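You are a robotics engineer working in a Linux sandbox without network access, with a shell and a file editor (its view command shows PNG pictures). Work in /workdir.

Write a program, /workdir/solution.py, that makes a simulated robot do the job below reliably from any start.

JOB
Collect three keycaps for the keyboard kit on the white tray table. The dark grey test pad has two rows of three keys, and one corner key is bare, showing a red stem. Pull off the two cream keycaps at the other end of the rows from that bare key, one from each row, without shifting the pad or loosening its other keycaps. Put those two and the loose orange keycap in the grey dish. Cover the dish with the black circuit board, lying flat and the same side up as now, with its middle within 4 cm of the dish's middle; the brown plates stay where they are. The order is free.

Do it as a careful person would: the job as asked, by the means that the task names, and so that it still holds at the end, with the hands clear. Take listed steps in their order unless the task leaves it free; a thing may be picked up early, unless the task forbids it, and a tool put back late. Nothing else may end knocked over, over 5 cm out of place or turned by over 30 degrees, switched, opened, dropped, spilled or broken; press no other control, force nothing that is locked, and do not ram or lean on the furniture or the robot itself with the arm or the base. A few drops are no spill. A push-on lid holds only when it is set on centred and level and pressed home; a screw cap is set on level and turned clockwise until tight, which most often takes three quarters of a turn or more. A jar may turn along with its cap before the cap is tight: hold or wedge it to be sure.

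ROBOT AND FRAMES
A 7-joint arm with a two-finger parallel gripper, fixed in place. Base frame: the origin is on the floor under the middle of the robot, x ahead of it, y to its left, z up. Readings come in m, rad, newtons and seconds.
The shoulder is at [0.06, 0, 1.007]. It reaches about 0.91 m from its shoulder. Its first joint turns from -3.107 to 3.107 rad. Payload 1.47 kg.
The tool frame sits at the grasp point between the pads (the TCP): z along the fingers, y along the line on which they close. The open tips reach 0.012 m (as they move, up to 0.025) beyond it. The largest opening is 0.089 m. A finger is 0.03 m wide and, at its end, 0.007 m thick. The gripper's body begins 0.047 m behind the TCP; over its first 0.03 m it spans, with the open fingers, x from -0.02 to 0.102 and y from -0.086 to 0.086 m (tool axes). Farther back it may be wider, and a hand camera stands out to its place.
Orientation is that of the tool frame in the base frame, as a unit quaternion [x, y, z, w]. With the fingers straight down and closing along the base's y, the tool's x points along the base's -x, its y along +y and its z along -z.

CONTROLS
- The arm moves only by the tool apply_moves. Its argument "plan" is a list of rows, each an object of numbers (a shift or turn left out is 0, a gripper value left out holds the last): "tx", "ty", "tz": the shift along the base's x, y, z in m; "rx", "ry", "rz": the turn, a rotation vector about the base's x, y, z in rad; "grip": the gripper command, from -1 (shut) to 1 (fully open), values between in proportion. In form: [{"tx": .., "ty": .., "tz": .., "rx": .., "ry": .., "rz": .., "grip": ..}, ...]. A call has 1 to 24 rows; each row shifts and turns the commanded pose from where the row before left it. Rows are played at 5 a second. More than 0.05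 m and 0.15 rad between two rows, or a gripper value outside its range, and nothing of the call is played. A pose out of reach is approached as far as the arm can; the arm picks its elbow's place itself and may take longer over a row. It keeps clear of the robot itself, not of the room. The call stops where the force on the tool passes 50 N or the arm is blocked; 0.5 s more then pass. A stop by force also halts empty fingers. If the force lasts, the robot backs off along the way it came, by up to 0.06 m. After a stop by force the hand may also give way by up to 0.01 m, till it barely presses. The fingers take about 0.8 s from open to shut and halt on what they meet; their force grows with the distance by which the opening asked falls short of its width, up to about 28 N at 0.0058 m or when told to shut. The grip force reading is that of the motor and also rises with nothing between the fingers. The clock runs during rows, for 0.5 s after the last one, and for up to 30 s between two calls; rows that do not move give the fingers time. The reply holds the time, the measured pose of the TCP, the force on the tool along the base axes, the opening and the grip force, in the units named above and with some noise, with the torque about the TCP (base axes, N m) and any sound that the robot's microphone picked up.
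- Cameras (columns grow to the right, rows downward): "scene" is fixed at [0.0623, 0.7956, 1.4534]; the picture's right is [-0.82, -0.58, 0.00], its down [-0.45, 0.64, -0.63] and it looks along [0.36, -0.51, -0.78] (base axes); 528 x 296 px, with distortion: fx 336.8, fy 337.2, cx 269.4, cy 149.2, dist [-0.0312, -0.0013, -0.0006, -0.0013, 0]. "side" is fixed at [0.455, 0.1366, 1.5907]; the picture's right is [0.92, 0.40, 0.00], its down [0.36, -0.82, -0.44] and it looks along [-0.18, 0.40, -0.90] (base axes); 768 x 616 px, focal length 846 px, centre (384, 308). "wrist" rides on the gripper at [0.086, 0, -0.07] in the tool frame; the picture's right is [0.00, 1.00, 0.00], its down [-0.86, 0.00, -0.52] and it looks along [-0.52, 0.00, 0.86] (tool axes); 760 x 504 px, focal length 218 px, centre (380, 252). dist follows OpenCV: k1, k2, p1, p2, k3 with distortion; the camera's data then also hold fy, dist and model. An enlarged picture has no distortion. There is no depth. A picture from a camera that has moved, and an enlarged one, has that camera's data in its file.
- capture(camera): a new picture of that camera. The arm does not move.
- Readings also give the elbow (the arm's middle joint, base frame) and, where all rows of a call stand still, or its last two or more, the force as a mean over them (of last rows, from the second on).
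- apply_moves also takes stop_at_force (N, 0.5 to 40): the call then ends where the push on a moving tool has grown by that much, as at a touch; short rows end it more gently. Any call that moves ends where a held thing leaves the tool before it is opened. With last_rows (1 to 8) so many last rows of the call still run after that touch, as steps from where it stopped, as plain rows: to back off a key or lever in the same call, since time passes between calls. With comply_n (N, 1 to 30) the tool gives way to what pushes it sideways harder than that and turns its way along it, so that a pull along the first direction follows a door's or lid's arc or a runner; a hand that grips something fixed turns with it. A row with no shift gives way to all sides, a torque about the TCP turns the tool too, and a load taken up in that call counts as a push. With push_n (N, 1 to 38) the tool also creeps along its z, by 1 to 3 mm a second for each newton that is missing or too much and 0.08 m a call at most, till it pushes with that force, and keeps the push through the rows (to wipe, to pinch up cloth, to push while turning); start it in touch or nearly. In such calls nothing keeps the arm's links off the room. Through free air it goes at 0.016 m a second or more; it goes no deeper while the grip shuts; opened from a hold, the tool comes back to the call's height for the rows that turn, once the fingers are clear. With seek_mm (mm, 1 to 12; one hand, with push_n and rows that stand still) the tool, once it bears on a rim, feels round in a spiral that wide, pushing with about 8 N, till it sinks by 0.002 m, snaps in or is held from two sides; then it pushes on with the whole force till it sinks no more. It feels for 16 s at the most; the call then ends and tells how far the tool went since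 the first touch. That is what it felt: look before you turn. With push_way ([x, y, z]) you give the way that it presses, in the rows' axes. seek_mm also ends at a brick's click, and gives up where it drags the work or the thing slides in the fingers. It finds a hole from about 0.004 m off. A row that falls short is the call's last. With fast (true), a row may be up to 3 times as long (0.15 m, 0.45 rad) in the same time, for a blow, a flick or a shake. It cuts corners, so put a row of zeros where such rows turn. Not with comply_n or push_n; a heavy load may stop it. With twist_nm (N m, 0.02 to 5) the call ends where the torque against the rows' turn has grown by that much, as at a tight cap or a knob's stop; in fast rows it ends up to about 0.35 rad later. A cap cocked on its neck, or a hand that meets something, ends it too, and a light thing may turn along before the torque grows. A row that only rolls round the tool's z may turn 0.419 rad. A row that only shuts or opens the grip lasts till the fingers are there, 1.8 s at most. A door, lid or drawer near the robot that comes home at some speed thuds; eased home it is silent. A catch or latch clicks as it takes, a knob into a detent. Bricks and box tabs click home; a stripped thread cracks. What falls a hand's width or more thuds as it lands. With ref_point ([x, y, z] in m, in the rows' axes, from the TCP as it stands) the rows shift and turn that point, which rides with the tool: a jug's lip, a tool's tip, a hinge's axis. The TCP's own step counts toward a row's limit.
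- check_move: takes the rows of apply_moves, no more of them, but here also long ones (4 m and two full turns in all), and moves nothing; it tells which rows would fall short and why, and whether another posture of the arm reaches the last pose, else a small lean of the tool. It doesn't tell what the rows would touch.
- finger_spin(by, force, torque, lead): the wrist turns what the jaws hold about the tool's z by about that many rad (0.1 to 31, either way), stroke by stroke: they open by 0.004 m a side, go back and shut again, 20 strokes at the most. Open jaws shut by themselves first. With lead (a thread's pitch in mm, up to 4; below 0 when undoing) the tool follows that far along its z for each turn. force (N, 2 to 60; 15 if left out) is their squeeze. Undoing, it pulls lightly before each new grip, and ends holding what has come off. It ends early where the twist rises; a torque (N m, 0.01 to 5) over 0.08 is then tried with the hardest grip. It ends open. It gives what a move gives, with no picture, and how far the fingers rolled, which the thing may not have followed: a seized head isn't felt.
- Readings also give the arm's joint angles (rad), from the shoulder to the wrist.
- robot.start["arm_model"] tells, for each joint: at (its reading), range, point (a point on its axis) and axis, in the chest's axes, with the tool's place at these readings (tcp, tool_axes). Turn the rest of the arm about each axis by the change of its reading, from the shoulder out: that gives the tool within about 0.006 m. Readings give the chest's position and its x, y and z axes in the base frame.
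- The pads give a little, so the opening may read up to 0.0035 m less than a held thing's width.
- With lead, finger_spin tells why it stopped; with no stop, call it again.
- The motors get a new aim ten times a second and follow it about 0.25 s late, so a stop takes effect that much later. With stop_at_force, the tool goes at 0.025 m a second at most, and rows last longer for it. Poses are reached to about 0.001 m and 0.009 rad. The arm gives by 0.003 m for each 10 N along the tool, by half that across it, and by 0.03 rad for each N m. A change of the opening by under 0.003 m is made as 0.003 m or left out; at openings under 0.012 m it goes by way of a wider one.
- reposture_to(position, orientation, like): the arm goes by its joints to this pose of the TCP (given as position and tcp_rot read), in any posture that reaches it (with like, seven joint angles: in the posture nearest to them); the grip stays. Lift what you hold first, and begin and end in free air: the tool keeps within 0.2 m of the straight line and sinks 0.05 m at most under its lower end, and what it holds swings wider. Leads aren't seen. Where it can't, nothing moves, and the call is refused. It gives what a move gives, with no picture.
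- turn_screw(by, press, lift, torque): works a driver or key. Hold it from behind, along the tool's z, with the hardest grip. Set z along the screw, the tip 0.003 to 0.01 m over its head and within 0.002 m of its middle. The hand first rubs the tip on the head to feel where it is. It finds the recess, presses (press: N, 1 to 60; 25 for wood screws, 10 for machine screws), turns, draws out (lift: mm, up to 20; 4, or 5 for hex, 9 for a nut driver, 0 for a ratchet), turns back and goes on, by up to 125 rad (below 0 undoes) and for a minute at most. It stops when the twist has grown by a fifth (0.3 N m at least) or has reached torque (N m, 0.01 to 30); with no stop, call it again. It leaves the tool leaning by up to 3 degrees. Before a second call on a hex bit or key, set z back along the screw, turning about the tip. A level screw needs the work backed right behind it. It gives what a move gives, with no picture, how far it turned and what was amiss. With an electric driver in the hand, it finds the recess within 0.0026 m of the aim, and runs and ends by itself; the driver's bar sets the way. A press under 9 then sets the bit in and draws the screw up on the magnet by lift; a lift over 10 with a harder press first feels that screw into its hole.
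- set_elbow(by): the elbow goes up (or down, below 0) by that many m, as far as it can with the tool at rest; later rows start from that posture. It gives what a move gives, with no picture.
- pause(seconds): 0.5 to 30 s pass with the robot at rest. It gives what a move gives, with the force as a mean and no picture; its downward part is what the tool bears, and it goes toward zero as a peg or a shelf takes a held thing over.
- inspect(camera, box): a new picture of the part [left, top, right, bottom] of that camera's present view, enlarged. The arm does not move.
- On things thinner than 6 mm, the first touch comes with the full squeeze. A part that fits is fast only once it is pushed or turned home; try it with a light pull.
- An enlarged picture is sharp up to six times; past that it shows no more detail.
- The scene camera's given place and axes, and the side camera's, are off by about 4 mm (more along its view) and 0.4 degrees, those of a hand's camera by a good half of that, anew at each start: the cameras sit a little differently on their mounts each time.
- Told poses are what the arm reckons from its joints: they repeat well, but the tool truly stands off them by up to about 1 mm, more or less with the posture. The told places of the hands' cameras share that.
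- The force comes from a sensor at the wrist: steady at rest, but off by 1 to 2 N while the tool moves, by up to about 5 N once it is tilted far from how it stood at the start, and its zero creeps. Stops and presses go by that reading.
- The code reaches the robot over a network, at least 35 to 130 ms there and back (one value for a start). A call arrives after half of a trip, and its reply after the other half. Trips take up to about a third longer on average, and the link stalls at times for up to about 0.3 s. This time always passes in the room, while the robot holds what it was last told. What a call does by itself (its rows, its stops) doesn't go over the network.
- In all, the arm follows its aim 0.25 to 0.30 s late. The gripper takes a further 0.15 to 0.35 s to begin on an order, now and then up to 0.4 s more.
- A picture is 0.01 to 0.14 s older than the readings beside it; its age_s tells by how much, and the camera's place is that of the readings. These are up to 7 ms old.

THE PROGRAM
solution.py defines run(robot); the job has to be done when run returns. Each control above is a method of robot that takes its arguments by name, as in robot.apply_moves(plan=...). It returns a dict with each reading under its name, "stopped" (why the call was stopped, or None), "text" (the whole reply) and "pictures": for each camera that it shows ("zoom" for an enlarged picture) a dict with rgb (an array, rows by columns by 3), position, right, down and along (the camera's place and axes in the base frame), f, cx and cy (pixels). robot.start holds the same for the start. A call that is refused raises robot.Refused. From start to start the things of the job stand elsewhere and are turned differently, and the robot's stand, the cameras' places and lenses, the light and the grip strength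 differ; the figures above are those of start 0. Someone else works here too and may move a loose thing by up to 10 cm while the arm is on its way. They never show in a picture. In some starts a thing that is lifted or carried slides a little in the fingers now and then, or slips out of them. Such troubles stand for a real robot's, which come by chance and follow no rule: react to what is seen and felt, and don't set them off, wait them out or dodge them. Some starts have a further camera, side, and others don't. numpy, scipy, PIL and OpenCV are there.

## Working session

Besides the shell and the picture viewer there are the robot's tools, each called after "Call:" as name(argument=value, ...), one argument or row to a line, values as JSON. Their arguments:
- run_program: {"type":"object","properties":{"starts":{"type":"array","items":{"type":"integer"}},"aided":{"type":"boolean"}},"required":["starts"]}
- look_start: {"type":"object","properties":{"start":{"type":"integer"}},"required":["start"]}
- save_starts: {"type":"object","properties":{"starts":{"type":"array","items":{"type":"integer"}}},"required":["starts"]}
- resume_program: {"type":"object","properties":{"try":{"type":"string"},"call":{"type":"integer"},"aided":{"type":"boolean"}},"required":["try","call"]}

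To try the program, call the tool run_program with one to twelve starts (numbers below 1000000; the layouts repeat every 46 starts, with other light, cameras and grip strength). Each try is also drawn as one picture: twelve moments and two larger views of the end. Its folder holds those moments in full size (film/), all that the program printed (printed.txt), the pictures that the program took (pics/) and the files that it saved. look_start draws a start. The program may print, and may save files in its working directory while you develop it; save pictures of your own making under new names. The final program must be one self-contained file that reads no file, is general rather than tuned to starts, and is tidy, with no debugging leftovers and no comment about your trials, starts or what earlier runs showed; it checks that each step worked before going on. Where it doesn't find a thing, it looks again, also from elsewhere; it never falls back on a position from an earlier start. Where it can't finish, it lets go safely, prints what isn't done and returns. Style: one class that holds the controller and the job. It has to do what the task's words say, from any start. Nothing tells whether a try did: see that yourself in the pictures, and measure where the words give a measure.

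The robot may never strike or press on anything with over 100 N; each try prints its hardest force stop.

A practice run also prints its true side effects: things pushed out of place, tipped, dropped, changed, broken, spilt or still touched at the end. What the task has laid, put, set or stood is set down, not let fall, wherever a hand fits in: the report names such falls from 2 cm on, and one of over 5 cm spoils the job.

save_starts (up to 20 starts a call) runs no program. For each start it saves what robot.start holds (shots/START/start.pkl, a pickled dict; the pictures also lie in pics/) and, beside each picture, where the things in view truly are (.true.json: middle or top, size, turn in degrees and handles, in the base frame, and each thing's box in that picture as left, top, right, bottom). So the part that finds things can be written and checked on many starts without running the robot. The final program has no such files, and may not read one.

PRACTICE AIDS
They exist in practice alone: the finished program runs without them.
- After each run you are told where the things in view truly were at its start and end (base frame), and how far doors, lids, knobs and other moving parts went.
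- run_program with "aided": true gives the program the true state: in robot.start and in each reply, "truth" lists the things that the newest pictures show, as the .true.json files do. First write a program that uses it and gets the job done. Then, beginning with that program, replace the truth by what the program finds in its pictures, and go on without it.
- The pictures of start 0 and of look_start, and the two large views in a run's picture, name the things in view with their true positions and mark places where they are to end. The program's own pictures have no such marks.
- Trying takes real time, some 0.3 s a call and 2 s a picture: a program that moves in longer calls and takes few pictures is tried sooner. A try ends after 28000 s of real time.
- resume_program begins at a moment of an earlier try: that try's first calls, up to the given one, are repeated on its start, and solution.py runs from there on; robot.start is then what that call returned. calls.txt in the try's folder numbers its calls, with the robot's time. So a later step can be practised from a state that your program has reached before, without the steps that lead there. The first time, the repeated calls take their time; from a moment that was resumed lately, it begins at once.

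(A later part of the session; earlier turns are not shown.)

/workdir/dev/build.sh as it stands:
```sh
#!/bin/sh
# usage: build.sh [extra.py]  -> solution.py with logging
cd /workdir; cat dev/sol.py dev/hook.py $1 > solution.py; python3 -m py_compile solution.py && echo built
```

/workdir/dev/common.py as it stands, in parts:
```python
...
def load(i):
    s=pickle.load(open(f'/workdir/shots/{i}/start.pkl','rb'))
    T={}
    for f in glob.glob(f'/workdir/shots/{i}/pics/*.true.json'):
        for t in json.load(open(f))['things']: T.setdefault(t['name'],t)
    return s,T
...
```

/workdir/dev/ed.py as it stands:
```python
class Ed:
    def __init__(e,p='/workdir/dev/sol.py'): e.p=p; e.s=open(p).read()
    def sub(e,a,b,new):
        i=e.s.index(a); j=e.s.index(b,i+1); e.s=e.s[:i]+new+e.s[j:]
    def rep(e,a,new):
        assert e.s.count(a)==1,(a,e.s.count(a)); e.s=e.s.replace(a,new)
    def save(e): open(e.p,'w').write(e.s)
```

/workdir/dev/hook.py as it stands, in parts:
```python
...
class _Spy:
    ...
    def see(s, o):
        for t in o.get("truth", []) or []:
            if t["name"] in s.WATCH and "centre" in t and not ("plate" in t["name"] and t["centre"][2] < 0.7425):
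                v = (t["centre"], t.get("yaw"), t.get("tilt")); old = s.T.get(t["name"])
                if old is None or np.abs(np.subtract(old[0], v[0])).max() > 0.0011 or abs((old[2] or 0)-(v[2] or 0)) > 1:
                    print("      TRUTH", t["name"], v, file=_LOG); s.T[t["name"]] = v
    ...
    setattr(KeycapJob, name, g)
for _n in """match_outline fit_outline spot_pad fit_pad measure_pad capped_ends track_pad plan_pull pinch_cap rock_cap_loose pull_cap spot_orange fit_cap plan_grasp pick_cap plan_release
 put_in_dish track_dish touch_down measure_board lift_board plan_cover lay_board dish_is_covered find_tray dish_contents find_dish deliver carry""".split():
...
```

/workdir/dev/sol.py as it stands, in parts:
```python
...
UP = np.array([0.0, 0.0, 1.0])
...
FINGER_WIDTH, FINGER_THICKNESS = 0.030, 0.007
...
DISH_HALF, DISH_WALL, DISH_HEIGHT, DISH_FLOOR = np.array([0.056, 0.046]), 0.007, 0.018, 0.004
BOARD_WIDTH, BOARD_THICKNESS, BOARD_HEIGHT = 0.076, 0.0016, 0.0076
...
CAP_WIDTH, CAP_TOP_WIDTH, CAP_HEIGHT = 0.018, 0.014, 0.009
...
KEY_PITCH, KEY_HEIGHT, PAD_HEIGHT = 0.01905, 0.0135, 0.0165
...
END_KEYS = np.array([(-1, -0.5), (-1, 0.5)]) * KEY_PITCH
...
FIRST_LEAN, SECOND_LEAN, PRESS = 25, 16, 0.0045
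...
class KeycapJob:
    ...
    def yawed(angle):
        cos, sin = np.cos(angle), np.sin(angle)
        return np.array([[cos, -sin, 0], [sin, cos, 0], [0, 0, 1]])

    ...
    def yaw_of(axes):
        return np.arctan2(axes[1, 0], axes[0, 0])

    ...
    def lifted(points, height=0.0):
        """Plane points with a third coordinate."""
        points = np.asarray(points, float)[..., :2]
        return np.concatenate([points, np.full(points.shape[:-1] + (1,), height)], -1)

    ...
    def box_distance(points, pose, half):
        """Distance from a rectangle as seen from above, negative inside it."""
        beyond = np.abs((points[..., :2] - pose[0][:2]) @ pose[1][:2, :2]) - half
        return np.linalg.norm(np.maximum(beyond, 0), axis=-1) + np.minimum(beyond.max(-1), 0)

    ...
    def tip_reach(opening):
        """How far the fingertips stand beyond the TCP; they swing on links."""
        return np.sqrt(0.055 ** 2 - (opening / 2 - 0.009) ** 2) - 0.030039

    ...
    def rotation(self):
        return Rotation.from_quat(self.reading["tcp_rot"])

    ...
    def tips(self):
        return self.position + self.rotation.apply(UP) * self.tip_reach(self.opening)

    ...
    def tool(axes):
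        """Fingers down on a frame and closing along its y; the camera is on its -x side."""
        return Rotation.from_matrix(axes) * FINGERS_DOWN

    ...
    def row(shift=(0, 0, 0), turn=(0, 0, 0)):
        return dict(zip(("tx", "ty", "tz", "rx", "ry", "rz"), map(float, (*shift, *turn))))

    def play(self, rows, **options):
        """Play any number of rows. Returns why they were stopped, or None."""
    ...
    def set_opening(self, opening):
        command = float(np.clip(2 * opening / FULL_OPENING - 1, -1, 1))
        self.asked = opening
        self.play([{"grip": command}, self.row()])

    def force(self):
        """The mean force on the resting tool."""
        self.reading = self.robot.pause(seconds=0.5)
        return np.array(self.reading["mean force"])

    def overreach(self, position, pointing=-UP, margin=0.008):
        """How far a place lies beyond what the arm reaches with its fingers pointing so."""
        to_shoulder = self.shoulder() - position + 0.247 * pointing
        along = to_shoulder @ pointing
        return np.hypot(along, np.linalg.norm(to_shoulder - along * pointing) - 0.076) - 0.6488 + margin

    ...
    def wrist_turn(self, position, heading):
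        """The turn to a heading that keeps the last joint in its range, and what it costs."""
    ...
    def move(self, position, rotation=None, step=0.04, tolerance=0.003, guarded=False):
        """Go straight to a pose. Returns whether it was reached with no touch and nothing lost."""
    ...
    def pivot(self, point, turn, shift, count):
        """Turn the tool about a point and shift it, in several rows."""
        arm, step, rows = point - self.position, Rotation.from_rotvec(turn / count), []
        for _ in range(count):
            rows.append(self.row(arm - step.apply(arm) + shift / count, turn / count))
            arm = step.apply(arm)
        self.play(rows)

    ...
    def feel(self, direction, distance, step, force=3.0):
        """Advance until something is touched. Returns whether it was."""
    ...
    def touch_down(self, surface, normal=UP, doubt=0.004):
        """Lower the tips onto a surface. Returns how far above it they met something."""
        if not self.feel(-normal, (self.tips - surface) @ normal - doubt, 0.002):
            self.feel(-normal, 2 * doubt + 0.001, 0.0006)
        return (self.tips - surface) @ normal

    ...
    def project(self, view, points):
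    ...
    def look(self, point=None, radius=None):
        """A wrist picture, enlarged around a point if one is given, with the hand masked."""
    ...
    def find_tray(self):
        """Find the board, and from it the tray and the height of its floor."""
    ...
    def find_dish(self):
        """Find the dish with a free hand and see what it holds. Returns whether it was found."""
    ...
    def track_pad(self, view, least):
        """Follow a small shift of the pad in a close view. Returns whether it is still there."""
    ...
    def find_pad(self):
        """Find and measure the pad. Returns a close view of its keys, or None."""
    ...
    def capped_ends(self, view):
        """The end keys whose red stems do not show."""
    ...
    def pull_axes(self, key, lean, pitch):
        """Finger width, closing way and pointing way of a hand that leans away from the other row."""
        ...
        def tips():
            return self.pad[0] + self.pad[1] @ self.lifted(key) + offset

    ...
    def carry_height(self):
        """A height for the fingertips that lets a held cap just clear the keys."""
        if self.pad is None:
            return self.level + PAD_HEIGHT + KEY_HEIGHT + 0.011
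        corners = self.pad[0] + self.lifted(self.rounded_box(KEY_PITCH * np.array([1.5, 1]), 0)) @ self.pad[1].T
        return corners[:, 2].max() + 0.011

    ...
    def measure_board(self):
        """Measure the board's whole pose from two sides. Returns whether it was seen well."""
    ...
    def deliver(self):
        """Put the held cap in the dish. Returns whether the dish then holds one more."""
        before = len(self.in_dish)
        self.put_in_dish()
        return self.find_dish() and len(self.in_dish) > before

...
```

Call:
resume_program(
  try="046_start14",
  call=33,
  aided=true,
)

```text
start 14: the program ran to its end; ended at 263 s after 173 calls; force stops 0; side effects: none; picture: runs/049_start14/film.png
truly, at the start (base frame, m): keycap four middle [0.451, 0.415, 0.765], turned 0.0 degrees; test dish top [0.372, 0.582, 0.744], turned -88.0 degrees; keycap one middle [0.451, 0.434, 0.765], turned 0.0 degrees; orange keycap middle [0.37, 0.375, 0.744], turned -143.0 degrees; black circuit board middle [0.236, 0.518, 0.747], turned -90.0 degrees; grey test dish middle [0.372, 0.582, 0.749], turned -88.0 degrees; six-key test pad middle [0.47, 0.45, 0.751], turned 0.0 degrees; brown stepped plate middle [0.236, 0.516, 0.744], turned -90.0 degrees; brown stepped plate middle [0.236, 0.516, 0.741], turned -90.0 degrees; keycap two middle [0.47, 0.434, 0.765], turned 0.0 degrees; narrow red and cream diode strip middle [0.234, 0.655, 0.742], turned -177.0 degrees; keycap five middle [0.47, 0.415, 0.765], turned 0.0 degrees; audio jack middle [0.193, 0.657, 0.743], turned -97.0 degrees; six-key test pad cord middle [0.48, 0.535, 0.766]; keycap three middle [0.489, 0.434, 0.765], turned 0.0 degrees; reset switch middle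 [0.185, 0.665, 0.743], turned -114.0 degrees
truly, at the end (base frame, m): keycap four middle [0.46, 0.421, 0.765], turned 0.0 degrees; test dish top [0.372, 0.582, 0.744], turned -88.0 degrees; keycap one middle [0.46, 0.441, 0.765], turned 0.0 degrees; orange keycap middle [0.37, 0.375, 0.744], turned -143.0 degrees; black circuit board middle [0.236, 0.518, 0.747], turned -90.0 degrees; grey test dish middle [0.372, 0.582, 0.749], turned -88.0 degrees; six-key test pad middle [0.479, 0.457, 0.751], turned 0.0 degrees; keycap two middle [0.479, 0.441, 0.765], turned 0.0 degrees; keycap five middle [0.479, 0.422, 0.765], turned 0.0 degrees; keycap three middle [0.498, 0.441, 0.765], turned 0.0 degrees; test key six middle [0.498, 0.422, 0.762], slid to -0.0 (shut 0.0, open 0.004); six-key test pad cord middle [0.487, 0.54, 0.768]; six-key test pad plug middle [0.47, 0.601, 0.761], turned 7.0 degrees; white eraser middle [0.6, 0.481, 0.706], turned -90.0 degrees; flat pin box middle [0.606, 0.418, 0.703], turned -110.0 degrees; small white carton middle [0.606, 0.522, 0.711], turned -88.0 degrees
truly, parts that move: test key six slides from 0 (shut) to 4 (open) mm: -0 at the start, -0 to -0 on the way, -0 at the end
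('lift',) 
   shut w36.4 g20 Fz1.2 pop, pop | one z1 y1.0 t5 four z1 y0.0 t4 pad z-14 y0.0 t0
   up w36.4 g20 Fz-1.7  | one z1 y1.0 t5 four z1 y0.0 t4 pad z-14 y0.0 t0
   up w36.4 g20 Fz-3.4  | one z2 y1.0 t5 four z2 y0.0 t5 pad z-12 y0.0 t0
   up w36.4 g20 Fz-3.5  | one z3 y1.0 t5 four z3 y0.0 t5 pad z-11 y0.0 t0
   open w42.3 g0 Fz-0.1  | one z2 y1.0 t0 four z2 y0.0 t0 pad z-14 y0.0 t0 seat four:snap, click seat one:snap, click
('y',) 
   shut w36.4 g18 Fz-1.1 pop, pop | one z1 y1.0 t6 four z1 y-1.0 t8 pad z-14 y0.0 t0
   press w36.0 g18 Fz6.9  | one z1 y1.0 t6 four z1 y-1.0 t8 pad z-14 y0.0 t0
   rock w36.0 g27 Fz6.8  | one z2 y1.0 t8 four z2 y-1.0 t8 pad z-14 y0.0 t0
   rock w36.0 g27 Fz6.9  | one z2 y1.0 t9 four z2 y-1.0 t8 pad z-13 y0.0 t1
   rock w36.4 g27 Fz7.1  | one z3 y1.0 t9 four z3 y-1.0 t8 pad z-12 y0.0 t2
   open w41.6 g0 Fz-0.0  | one z2 y0.0 t0 four z2 y0.0 t0 pad z-14 y0.0 t0 seat four:snap, click seat one:snap, click
('x',) 
   shut w36.0 g20 Fz-0.9 pop, pop | one z1 y1.0 t5 four z1 y0.0 t9 pad z-14 y0.0 t0
   press w36.0 g20 Fz6.8  | one z1 y1.0 t6 four z1 y0.0 t9 pad z-14 y0.0 t0
   rock w36.0 g20 Fz4.4  | one z0 y1.0 t6 four z2 y0.0 t9 pad z-14 y0.0 t0
   rock w36.4 g20 Fz5.0  | one z0 y1.0 t6 four z2 y0.0 t4 pad z-14 y0.0 t0
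   rock w36.4 g21 Fz4.6  | one z1 y1.0 t6 four z2 y0.0 t0 pad z-14 y0.0 t0
   open w42.3 g0 Fz0.1 snap | one z0 y1.0 t0 four z2 y0.0 t0 pad z-14 y0.0 t0 seat four:snap, click
('ease',) 
   shut w36.4 g19 Fz-1.2 pop, pop | one z1 y1.0 t6 four z1 y0.0 t6 pad z-14 y1.0 t0
   ease w36.4 g5 Fz-0.3  | one z1 y1.0 t6 four z1 y0.0 t5 pad z-14 y1.0 t0
   up w36.4 g5 Fz-2.1  | one z1 y1.0 t5 four z1 y0.0 t5 pad z-14 y1.0 t0
   up w36.4 g5 Fz-2.5  | one z2 y1.0 t5 four z2 y0.0 t5 pad z-13 y1.0 t1
   up w36.4 g5 Fz-2.6  | one z3 y1.0 t2 four z3 y0.0 t4 pad z-12 y1.0 t1
   open w42.0 g0 Fz-0.1  | one z2 y1.0 t0 four z2 y1.0 t0 pad z-14 y1.0 t0 seat four:snap, click seat one:snap, click
t=263 calls=171 level=0.7418183375646369
```

```bash
cd /workdir; python3 - <<'EOF'
import json,glob
t=json.load(open(glob.glob('/workdir/shots/2/pics/*wrist.true.json')[0]))
for x in (t if isinstance(t,list) else t['things'] if 'things' in t else t.values()):
    if isinstance(x,dict) and any(k in x['name'] for k in('key six','keycap five','orange','test pad')): print({k:v for k,v in x.items() if k!='box'})
EOF
cat > /tmp/e.py <<'EOF'
import sys; sys.path.insert(0,'/workdir/dev')
from ed import Ed
e=Ed()
e.sub('    def pull_axes(self, key, lean, pitch):','    def carry_height(self):','''    def pad_point(self, key, height=0.0):
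        return self.pad[0] + self.pad[1] @ self.lifted(key, height)

    def lower_to_keys(self, key, offset, axes, opening):
        """Bring the open fingertips to just short of a place by a key, correcting by the digits.

        Returns that place, or None if the way was not free.
        """
        def short_of(distance):
            return self.pad_point(key) + offset + (distance + self.tip_reach(opening)) * axes[:, 2]

        axes = min((axes, axes @ self.yawed(np.pi)), key=lambda choice: (
            self.wrist_turn(self.pad[0], self.yaw_of(choice))[1] + 5 * (choice[:, 0] @ self.pad[1][:, 0] > 0)))
        depth = -offset @ axes[:, 2]
        self.set_opening(opening)
        if (self.move(short_of(depth + 0.02), self.tool(axes), 0.02, 0.0015)
                and self.track_pad(self.look(self.pad[0], 0.045), 1)
                and self.move(short_of(depth + 0.005), self.tool(axes), 0.008, 0.0007, guarded=True)):
            self.free_force = self.force()
            return self.pad_point(key) + offset
        return None

    def back_off(self):
        self.move(self.position - 0.025 * self.rotation.apply(UP), step=0.008)

    def loosen_caps(self):
        """Spring the end caps from their stems and leave them resting there.

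        The pad is lighter than a straight pull. A squeeze across both rows puts no load on it, and
        the fingers then lever the caps past their catch while their heels hold the case down.
        """
        along, across, normal = self.pad[1].T
        spot = self.lower_to_keys(END_KEYS.mean(0), -0.008 * along - KEY_HEIGHT * normal, self.pad[1], 0.043)
        if spot is not None and self.touch_down(spot, normal, 0.003) < 0.003:
            self.pad_is_whole = False
            self.set_opening(0.027)
            heel = self.tips - FINGER_WIDTH / 2 * along
            self.play([self.row(-0.0013 * normal)] * 3)
            self.pivot(heel, -np.radians(3.5) * across, np.zeros(3), 3)
            self.set_opening(0.043)
        self.back_off()

    def leaning_axes(self, key, lean):
        """The pad's axes, tipped away from the other row."""
        return Rotation.from_rotvec(-np.sign(key[1]) * lean * self.pad[1][:, 0]).as_matrix() @ self.pad[1]

    def choose_key(self, capped, failed):
        """The end key that a leaning hand gets at best."""
        def cost(key):
            top, axes = self.pad_point(key), self.leaning_axes(key, LEAN)
            finger = top + np.array([(x, 0.022 * np.sign(key[1]), 0) for x in (0.008, -0.022)]) @ self.pad[1].T
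            return (1000 * max(self.overreach(top + 0.05 * axes[:, 2], -axes[:, 2]), 0)
                    + 300 * max(0.004 - self.box_distance(finger, self.dish, DISH_HALF).min(), 0)
                    + sum(0.8 for old in failed if (old == key).all()) + 0.5 * (key[1] < 0))

        return min(capped, key=cost)

    def pinch_cap(self, key, crowded):
        """Pinch a cap that rests on its stem. Returns whether it is held.

        Beside the other cap the hand has to lean, so that one finger gets past the top edge while
        the other, standing on the case, gets below the skirt.
        """
        along, _, normal = self.pad[1].T
        lean, opening = LEAN * crowded, 0.023
        axes = self.leaning_axes(key, lean)
        offset = LOOSE_RISE * normal - 0.008 * along
        if crowded:
            middle = (CAP_WIDTH - CAP_TOP_WIDTH) / 4 * np.cos(lean) + CAP_HEIGHT / 2 * np.sin(lean)
            depth = (KEY_HEIGHT + LOOSE_RISE - (middle + opening / 2 + FINGER_THICKNESS) * np.sin(lean)) / np.cos(lean)
            offset += np.sign(key[1]) * (middle - 0.0004) * axes[:, 1] - depth * axes[:, 2]
        else:
            offset -= 0.007 * normal
        spot = self.lower_to_keys(key, offset, axes, opening)
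        if spot is None:
            return False
        if crowded:
            if not -0.004 < self.touch_down(spot, axes[:, 2]) < 0.003:
                return False
            self.play([self.row(-0.0008 * axes[:, 2])])
        elif self.feel(-normal, (self.tips - spot) @ normal, 0.001):
            return False
        self.set_opening(0.011)
        return 0.0135 < self.opening < 0.0205

    def draw_cap_off(self):
        """Lift the pinched cap along its stem. Returns whether it hangs free of the pad."""
        normal, start = self.pad[1][:, 2], self.position
        for rise in (0.003, 0.003):
            self.play([self.row(rise / 2 * normal)] * 2)
            if not self.holding:
                return False
            if (self.force() - self.free_force) @ normal < -0.9:
                self.move(start, step=0.002, tolerance=0.001)
                return False
        return True

    def pull_cap(self, key, crowded):
        """Take a loosened cap. Returns whether it hangs in the upright hand, clear of the keys."""
        if not (self.pinch_cap(key, crowded) and self.draw_cap_off()):
            if self.holding:
                self.set_opening(0.023)
            self.back_off()
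            return False
        self.move(self.position + (self.carry_height() - self.tips[2]) * UP - 0.012 * self.pad[1][:, 0], step=0.005)
        return self.holding and self.move(self.lifted(self.tips, self.carry_height() + self.tip_reach(self.opening)),
                                          self.tool(self.yawed(self.heading)), step=0.02)

''')
e.rep('''                self.cap_is_loose = sound == "pop"
''','''                self.loose_caps += 1 if sound == "pop" else -1
''')
e.rep('self.grasp = self.free_force = self.cap_is_loose = None','self.grasp = self.free_force = None\n        self.pad_is_whole, self.loose_caps = True, 0')
e.rep('FIRST_LEAN, SECOND_LEAN, PRESS = 25, 16, 0.0045','LOOSE_RISE, LEAN = 0.002, np.radians(28)')
e.rep('''        return self.project(view, np.reshape(digits, (-1, 3))[pairs[:, 0]]), keys[pairs[:, 1]]''','''        if not self.pad_is_whole:
            pairs = pairs[pairs[:, 1] >= len(END_KEYS)]
        return self.project(view, np.reshape(digits, (-1, 3))[pairs[:, 0]]), keys[pairs[:, 1]]''')
e.sub('''            if self.pull_cap(capped, failed):''','''        return False

    def collect_orange''','''            if self.loose_caps < 2:
                self.loosen_caps()
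                continue
            failed.append(self.choose_key(capped, failed))
            if self.pull_cap(failed[-1], len(capped) == 2):
                self.deliver()
''')
e.save()
EOF
python3 /tmp/e.py
cat > dev/x8.py <<'EOF'

def _state(job):
    job.robot.T.clear(); job.robot.see(job.robot.capture(camera="wrist")); T = job.robot.T
    z0 = T["keycap two"][0]
    return " ".join("%s z%.0f t%s" % (n.split()[-1], 1000 * (np.subtract(T[n][0], z0) @ job.pad[1][:, 2]), T[n][2]) for n in ("keycap one", "keycap four", "keycap five") if n in T) + " pad %s %s" % (T["six-key test pad"][0], T["six-key test pad"][1])
def _main(job):
    job.find_tray(); job.find_pad()
    if job.measure_board(): job.plates, job.level = job.board, job.board[0][2] - BOARD_HEIGHT
    job.find_dish(); failed = []
    for attempt in range(7):
        capped = job.capped_ends(job.find_pad()); line = _state(job)
        if not capped: print(line); break
        if job.loose_caps < 2:
            job.loosen_caps(); print(line, "-> loosen", job.loose_caps); continue
        failed.append(job.choose_key(capped, failed))
        ok = job.pull_cap(failed[-1], len(capped) == 2); name = "keycap one" if failed[-1][1] > 0 else "keycap four"
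        line += " -> pull %s ok%d w%.1f g%.0f" % (name[7:], ok, 1000 * job.opening, job.reading["gripper_force"])
        if ok: line += " deliver%d t%s" % (job.deliver(), job.robot.T[name][2])
        print(line)
EOF
sed -i 's/capped_ends track_pad plan_pull pinch_cap rock_cap_loose/capped_ends track_pad choose_key loosen_caps lower_to_keys pinch_cap draw_cap_off/' dev/hook.py; sh dev/build.sh dev/x8.py
```

```text
{'name': 'orange keycap', 'centre': [0.409, 0.385, 0.744], 'size': [0.018, 0.018, 0.009], 'yaw': -156.0, 'tilt': 0, 'foot_top_z': [0.74, 0.749]}
{'name': 'six-key test pad', 'centre': [0.52, 0.45, 0.751], 'size': [0.1, 0.1, 0.023], 'yaw': 0.0, 'tilt': 0, 'foot_top_z': [0.74, 0.763]}
{'name': 'keycap five', 'centre': [0.52, 0.415, 0.765], 'size': [0.018, 0.018, 0.009], 'yaw': 0.0, 'tilt': 0, 'foot_top_z': [0.761, 0.77]}
{'name': 'test key six', 'centre': [0.539, 0.415, 0.762], 'handles': [[0.539, 0.415, 0.766]], 'moves': 'slides', 'axis': [0.0, 0.0, -1.0], 'now': -0.0, 'shut_open': [0.0, 0.004]}
{'name': 'six-key test pad cord', 'centre': [0.53, 0.535, 0.766], 'corners': [[0.548, 0.544, 0.774], [0.52, 0.57, 0.772], [0.52, 0.5, 0.748], [0.52, 0.5, 0.748]], 'top_z': 0.789}
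{'name': 'six-key test pad plug', 'centre': [0.52, 0.6, 0.761], 'size': [0.036, 0.04, 0.043], 'yaw': 0.0, 'tilt': 0, 'foot_top_z': [0.74, 0.783]}
built
```

Call:
run_program(
  starts=[8,26,0],
  aided=true,
)

```text
start 8: the program ran to its end; ended at 165 s after 112 calls; force stops 0; side effects: none; picture: runs/050_start8/film.png
truly, at the start (base frame, m): keycap four middle [0.507, 0.411, 0.765], turned 85.0 degrees; test dish top [0.355, 0.5, 0.744], turned -90.0 degrees; keycap one middle [0.488, 0.413, 0.765], turned 85.0 degrees; orange keycap middle [0.324, 0.374, 0.744], turned 30.0 degrees; black circuit board middle [0.237, 0.518, 0.747], turned -90.0 degrees; grey test dish middle [0.355, 0.5, 0.749], turned -90.0 degrees; six-key test pad middle [0.474, 0.433, 0.751], turned 85.0 degrees; black probe middle [-0.043, 0.576, 0.745], turned 0.0 degrees; kitchen scale middle [-0.03, 0.38, 0.749], turned -90.0 degrees; red probe middle [-0.043, 0.621, 0.745], turned -1.0 degrees; kitchen scale tare button middle [-0.116, 0.325, 0.759], slid to -0.0 (shut 0.0, open 0.002); meter dial middle [-0.032, 0.72, 0.777], turned to 0.0 degrees (shut 0.0, open 100.0); green multimeter middle [-0.02, 0.72, 0.755], turned -90.0 degrees; red test lead middle [-0.172, 0.664, 0.743]; black test lead middle [-0.209, 0.657, 0.742]; sponge middle [-0.25, 0.325, 0.756]
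truly, at the end (base frame, m): keycap four middle [0.364, 0.527, 0.748], turned 91.0 degrees; test dish top [0.355, 0.5, 0.744], turned -90.0 degrees; keycap one middle [0.362, 0.482, 0.748], turned 90.0 degrees; orange keycap middle [0.324, 0.374, 0.744], turned 30.0 degrees; black circuit board middle [0.237, 0.518, 0.747], turned -90.0 degrees; grey test dish middle [0.355, 0.5, 0.749], turned -90.0 degrees; six-key test pad middle [0.476, 0.432, 0.751], turned 85.0 degrees; test key four middle [0.509, 0.41, 0.762], slid to -0.0 (shut 0.0, open 0.004); test key one middle [0.49, 0.411, 0.762], slid to -0.0 (shut 0.0, open 0.004); keycap five middle [0.511, 0.429, 0.765], turned 85.0 degrees; keycap two middle [0.492, 0.43, 0.765], turned 85.0 degrees; keycap three middle [0.494, 0.449, 0.765], turned 85.0 degrees; test key six middle [0.513, 0.448, 0.762], slid to -0.0 (shut 0.0, open 0.004); six-key test pad cord middle [0.436, 0.502, 0.757]; flat pin box middle [0.606, 0.418, 0.703], turned -110.0 degrees; white eraser middle [0.6, 0.481, 0.706], turned -90.0 degrees
truly, parts that move: kitchen scale tare button slides from 0 (shut) to 2 (open) mm: -0 at the start, -0 to -0 on the way, -0 at the end; meter dial turns from 0 (shut) to 100 (open) degrees: 0 at the start, 0 to 0 on the way, 0 at the end; test key six slides from 0 (shut) to 4 (open) mm: -0 at the start, -0 to -0 on the way, -0 at the end; test key one slides from 0 (shut) to 4 (open) mm: -0 at the start, -0 to -0 on the way, -0 at the end; test key four slides from 0 (shut) to 4 (open) mm: -0 at the start, -0 to -0 on the way, -0 at the end
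one z0 t0 four z-0 t0 five z-0 t0 pad [0.474, 0.433, 0.751] 85.0 -> loosen 2
one z2 t0 four z2 t0 five z-0 t0 pad [0.474, 0.432, 0.751] 85.0 -> pull one ok1 w18.1 g17 deliver1 t0
one z-16 t0 four z2 t0 five z-0 t0 pad [0.476, 0.432, 0.751] 85.0 -> pull four ok1 w16.0 g18 deliver1 t0
one z-16 t0 four z-16 t0 five z-0 t0 pad [0.476, 0.432, 0.751] 85.0
t=164 calls=112 level=0.7400558013283318

start 26: the program ran to its end; ended at 150 s after 111 calls; force stops 0; side effects: none; picture: runs/050_start26/film.png
truly, at the start (base frame, m): keycap four middle [0.551, 0.465, 0.765], turned 0.0 degrees; test dish top [0.444, 0.601, 0.744], turned -90.0 degrees; keycap one middle [0.551, 0.484, 0.765], turned 0.0 degrees; orange keycap middle [0.465, 0.46, 0.744], turned -130.0 degrees; black circuit board middle [0.337, 0.568, 0.747], turned -90.0 degrees; grey test dish middle [0.444, 0.601, 0.749], turned -90.0 degrees; six-key test pad middle [0.57, 0.5, 0.751], turned 0.0 degrees; kitchen scale middle [0.07, 0.43, 0.749], turned -90.0 degrees; kitchen scale tare button middle [-0.016, 0.375, 0.759], slid to -0.0 (shut 0.0, open 0.002); brown stepped plate middle [0.336, 0.566, 0.744], turned -90.0 degrees; brown stepped plate middle [0.336, 0.566, 0.741], turned -90.0 degrees
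truly, at the end (base frame, m): keycap four middle [0.437, 0.582, 0.748], turned 0.0 degrees; test dish top [0.444, 0.601, 0.744], turned -90.0 degrees; keycap one middle [0.431, 0.604, 0.748], turned -90.0 degrees; orange keycap middle [0.465, 0.46, 0.744], turned -130.0 degrees; black circuit board middle [0.337, 0.568, 0.747], turned -90.0 degrees; grey test dish middle [0.444, 0.601, 0.749], turned -90.0 degrees; six-key test pad middle [0.569, 0.497, 0.751], turned 0.0 degrees; test key one middle [0.55, 0.481, 0.762], slid to -0.0 (shut 0.0, open 0.004); test key four middle [0.55, 0.462, 0.762], slid to -0.0 (shut 0.0, open 0.004); keycap two middle [0.569, 0.481, 0.765], turned 0.0 degrees; keycap five middle [0.569, 0.462, 0.765], turned 0.0 degrees; keycap three middle [0.588, 0.481, 0.765], turned 0.0 degrees; test key six middle [0.588, 0.462, 0.762], slid to -0.0 (shut 0.0, open 0.004); six-key test pad cord middle [0.579, 0.584, 0.766]; six-key test pad plug middle [0.57, 0.649, 0.761], turned -1.0 degrees; flat pin box middle [0.706, 0.468, 0.703], turned -110.0 degrees
truly, parts that move: kitchen scale tare button slides from 0 (shut) to 2 (open) mm: -0 at the start, -0 to -0 on the way, -0 at the end; test key six slides from 0 (shut) to 4 (open) mm: -0 at the start, -0 to -0 on the way, -0 at the end; test key four slides from 0 (shut) to 4 (open) mm: -0 at the start, -0 to 1.8 on the way, -0 at the end; test key one slides from 0 (shut) to 4 (open) mm: -0 at the start, -0 to -0 on the way, -0 at the end
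one z0 t0 four z0 t0 five z0 t0 pad [0.57, 0.5, 0.751] 0.0 -> loosen 2
one z2 t0 four z2 t0 five z0 t0 pad [0.569, 0.498, 0.751] 0.0 -> pull four ok1 w18.0 g28 deliver1 t0
one z2 t0 four z-17 t0 five z0 t0 pad [0.569, 0.499, 0.751] 0.0 -> pull one ok1 w15.5 g18 deliver1 t1
one z-17 t0 four z-17 t0 five z0 t0 pad [0.569, 0.497, 0.751] 0.0
t=150 calls=111 level=0.7400286224240854

start 0: the program ran to its end; ended at 146 s after 124 calls; force stops 0; side effects: none; picture: runs/050_start0/film.png
truly, at the start (base frame, m): keycap four middle [0.466, 0.493, 0.767], turned -78.0 degrees; test dish top [0.397, 0.504, 0.744], turned -93.0 degrees; keycap one middle [0.484, 0.497, 0.769], turned -78.0 degrees; orange keycap middle [0.349, 0.373, 0.744], turned 158.0 degrees; black circuit board middle [0.286, 0.518, 0.747], turned -90.0 degrees; grey test dish middle [0.397, 0.504, 0.749], turned -93.0 degrees; six-key test pad middle [0.505, 0.482, 0.757], turned -78.0 degrees; test key six middle [0.474, 0.456, 0.763], slid to -0.0 (shut 0.0, open 0.004); keycap three middle [0.492, 0.46, 0.769], turned -78.0 degrees; keycap five middle [0.47, 0.474, 0.767], turned -78.0 degrees; keycap two middle [0.488, 0.478, 0.769], turned -78.0 degrees; striped scarf middle [0.706, 0.171, 0.776]; brown stepped plate middle [0.286, 0.516, 0.744], turned -90.0 degrees
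truly, at the end (base frame, m): keycap four middle [0.466, 0.493, 0.767], turned -78.0 degrees; test dish top [0.396, 0.504, 0.744], turned -93.0 degrees; keycap one middle [0.484, 0.497, 0.769], turned -78.0 degrees; orange keycap middle [0.349, 0.373, 0.744], turned 158.0 degrees; black circuit board middle [0.286, 0.518, 0.747], turned -90.0 degrees; grey test dish middle [0.396, 0.504, 0.749], turned -93.0 degrees; six-key test pad middle [0.505, 0.482, 0.757], turned -78.0 degrees; keycap five middle [0.47, 0.474, 0.767], turned -78.0 degrees; keycap two middle [0.488, 0.478, 0.769], turned -78.0 degrees; keycap three middle [0.492, 0.459, 0.769], turned -78.0 degrees; test key six middle [0.474, 0.455, 0.763], slid to -0.0 (shut 0.0, open 0.004); six-key test pad cord middle [0.547, 0.537, 0.752]; six-key test pad plug middle [0.593, 0.574, 0.765], turned -153.0 degrees; brown stepped plate middle [0.286, 0.516, 0.744], turned -90.0 degrees; brown stepped plate middle [0.286, 0.516, 0.741], turned -90.0 degrees; white eraser middle [0.65, 0.481, 0.706], turned -90.0 degrees
truly, parts that move: test key six slides from 0 (shut) to 4 (open) mm: -0 at the start, -0 to -0 on the way, -0 at the end
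one z-0 t6 four z0 t6 five z0 t6 pad [0.505, 0.482, 0.757] -78.0 -> loosen 0
one z-0 t6 four z0 t6 five z0 t6 pad [0.505, 0.482, 0.757] -78.0 -> loosen 0
one z-0 t6 four z0 t6 five z0 t6 pad [0.505, 0.482, 0.757] -78.0 -> loosen 0
one z-0 t6 four z0 t6 five z0 t6 pad [0.505, 0.482, 0.757] -78.0 -> loosen 0
one z-0 t6 four z0 t6 five z0 t6 pad [0.505, 0.482, 0.757] -78.0 -> loosen 0
one z-0 t6 four z0 t6 five z0 t6 pad [0.505, 0.482, 0.757] -78.0 -> loosen 0
one z-0 t6 four z0 t6 five z0 t6 pad [0.505, 0.482, 0.757] -78.0 -> loosen 0
t=146 calls=124 level=0.7369201629534858
```

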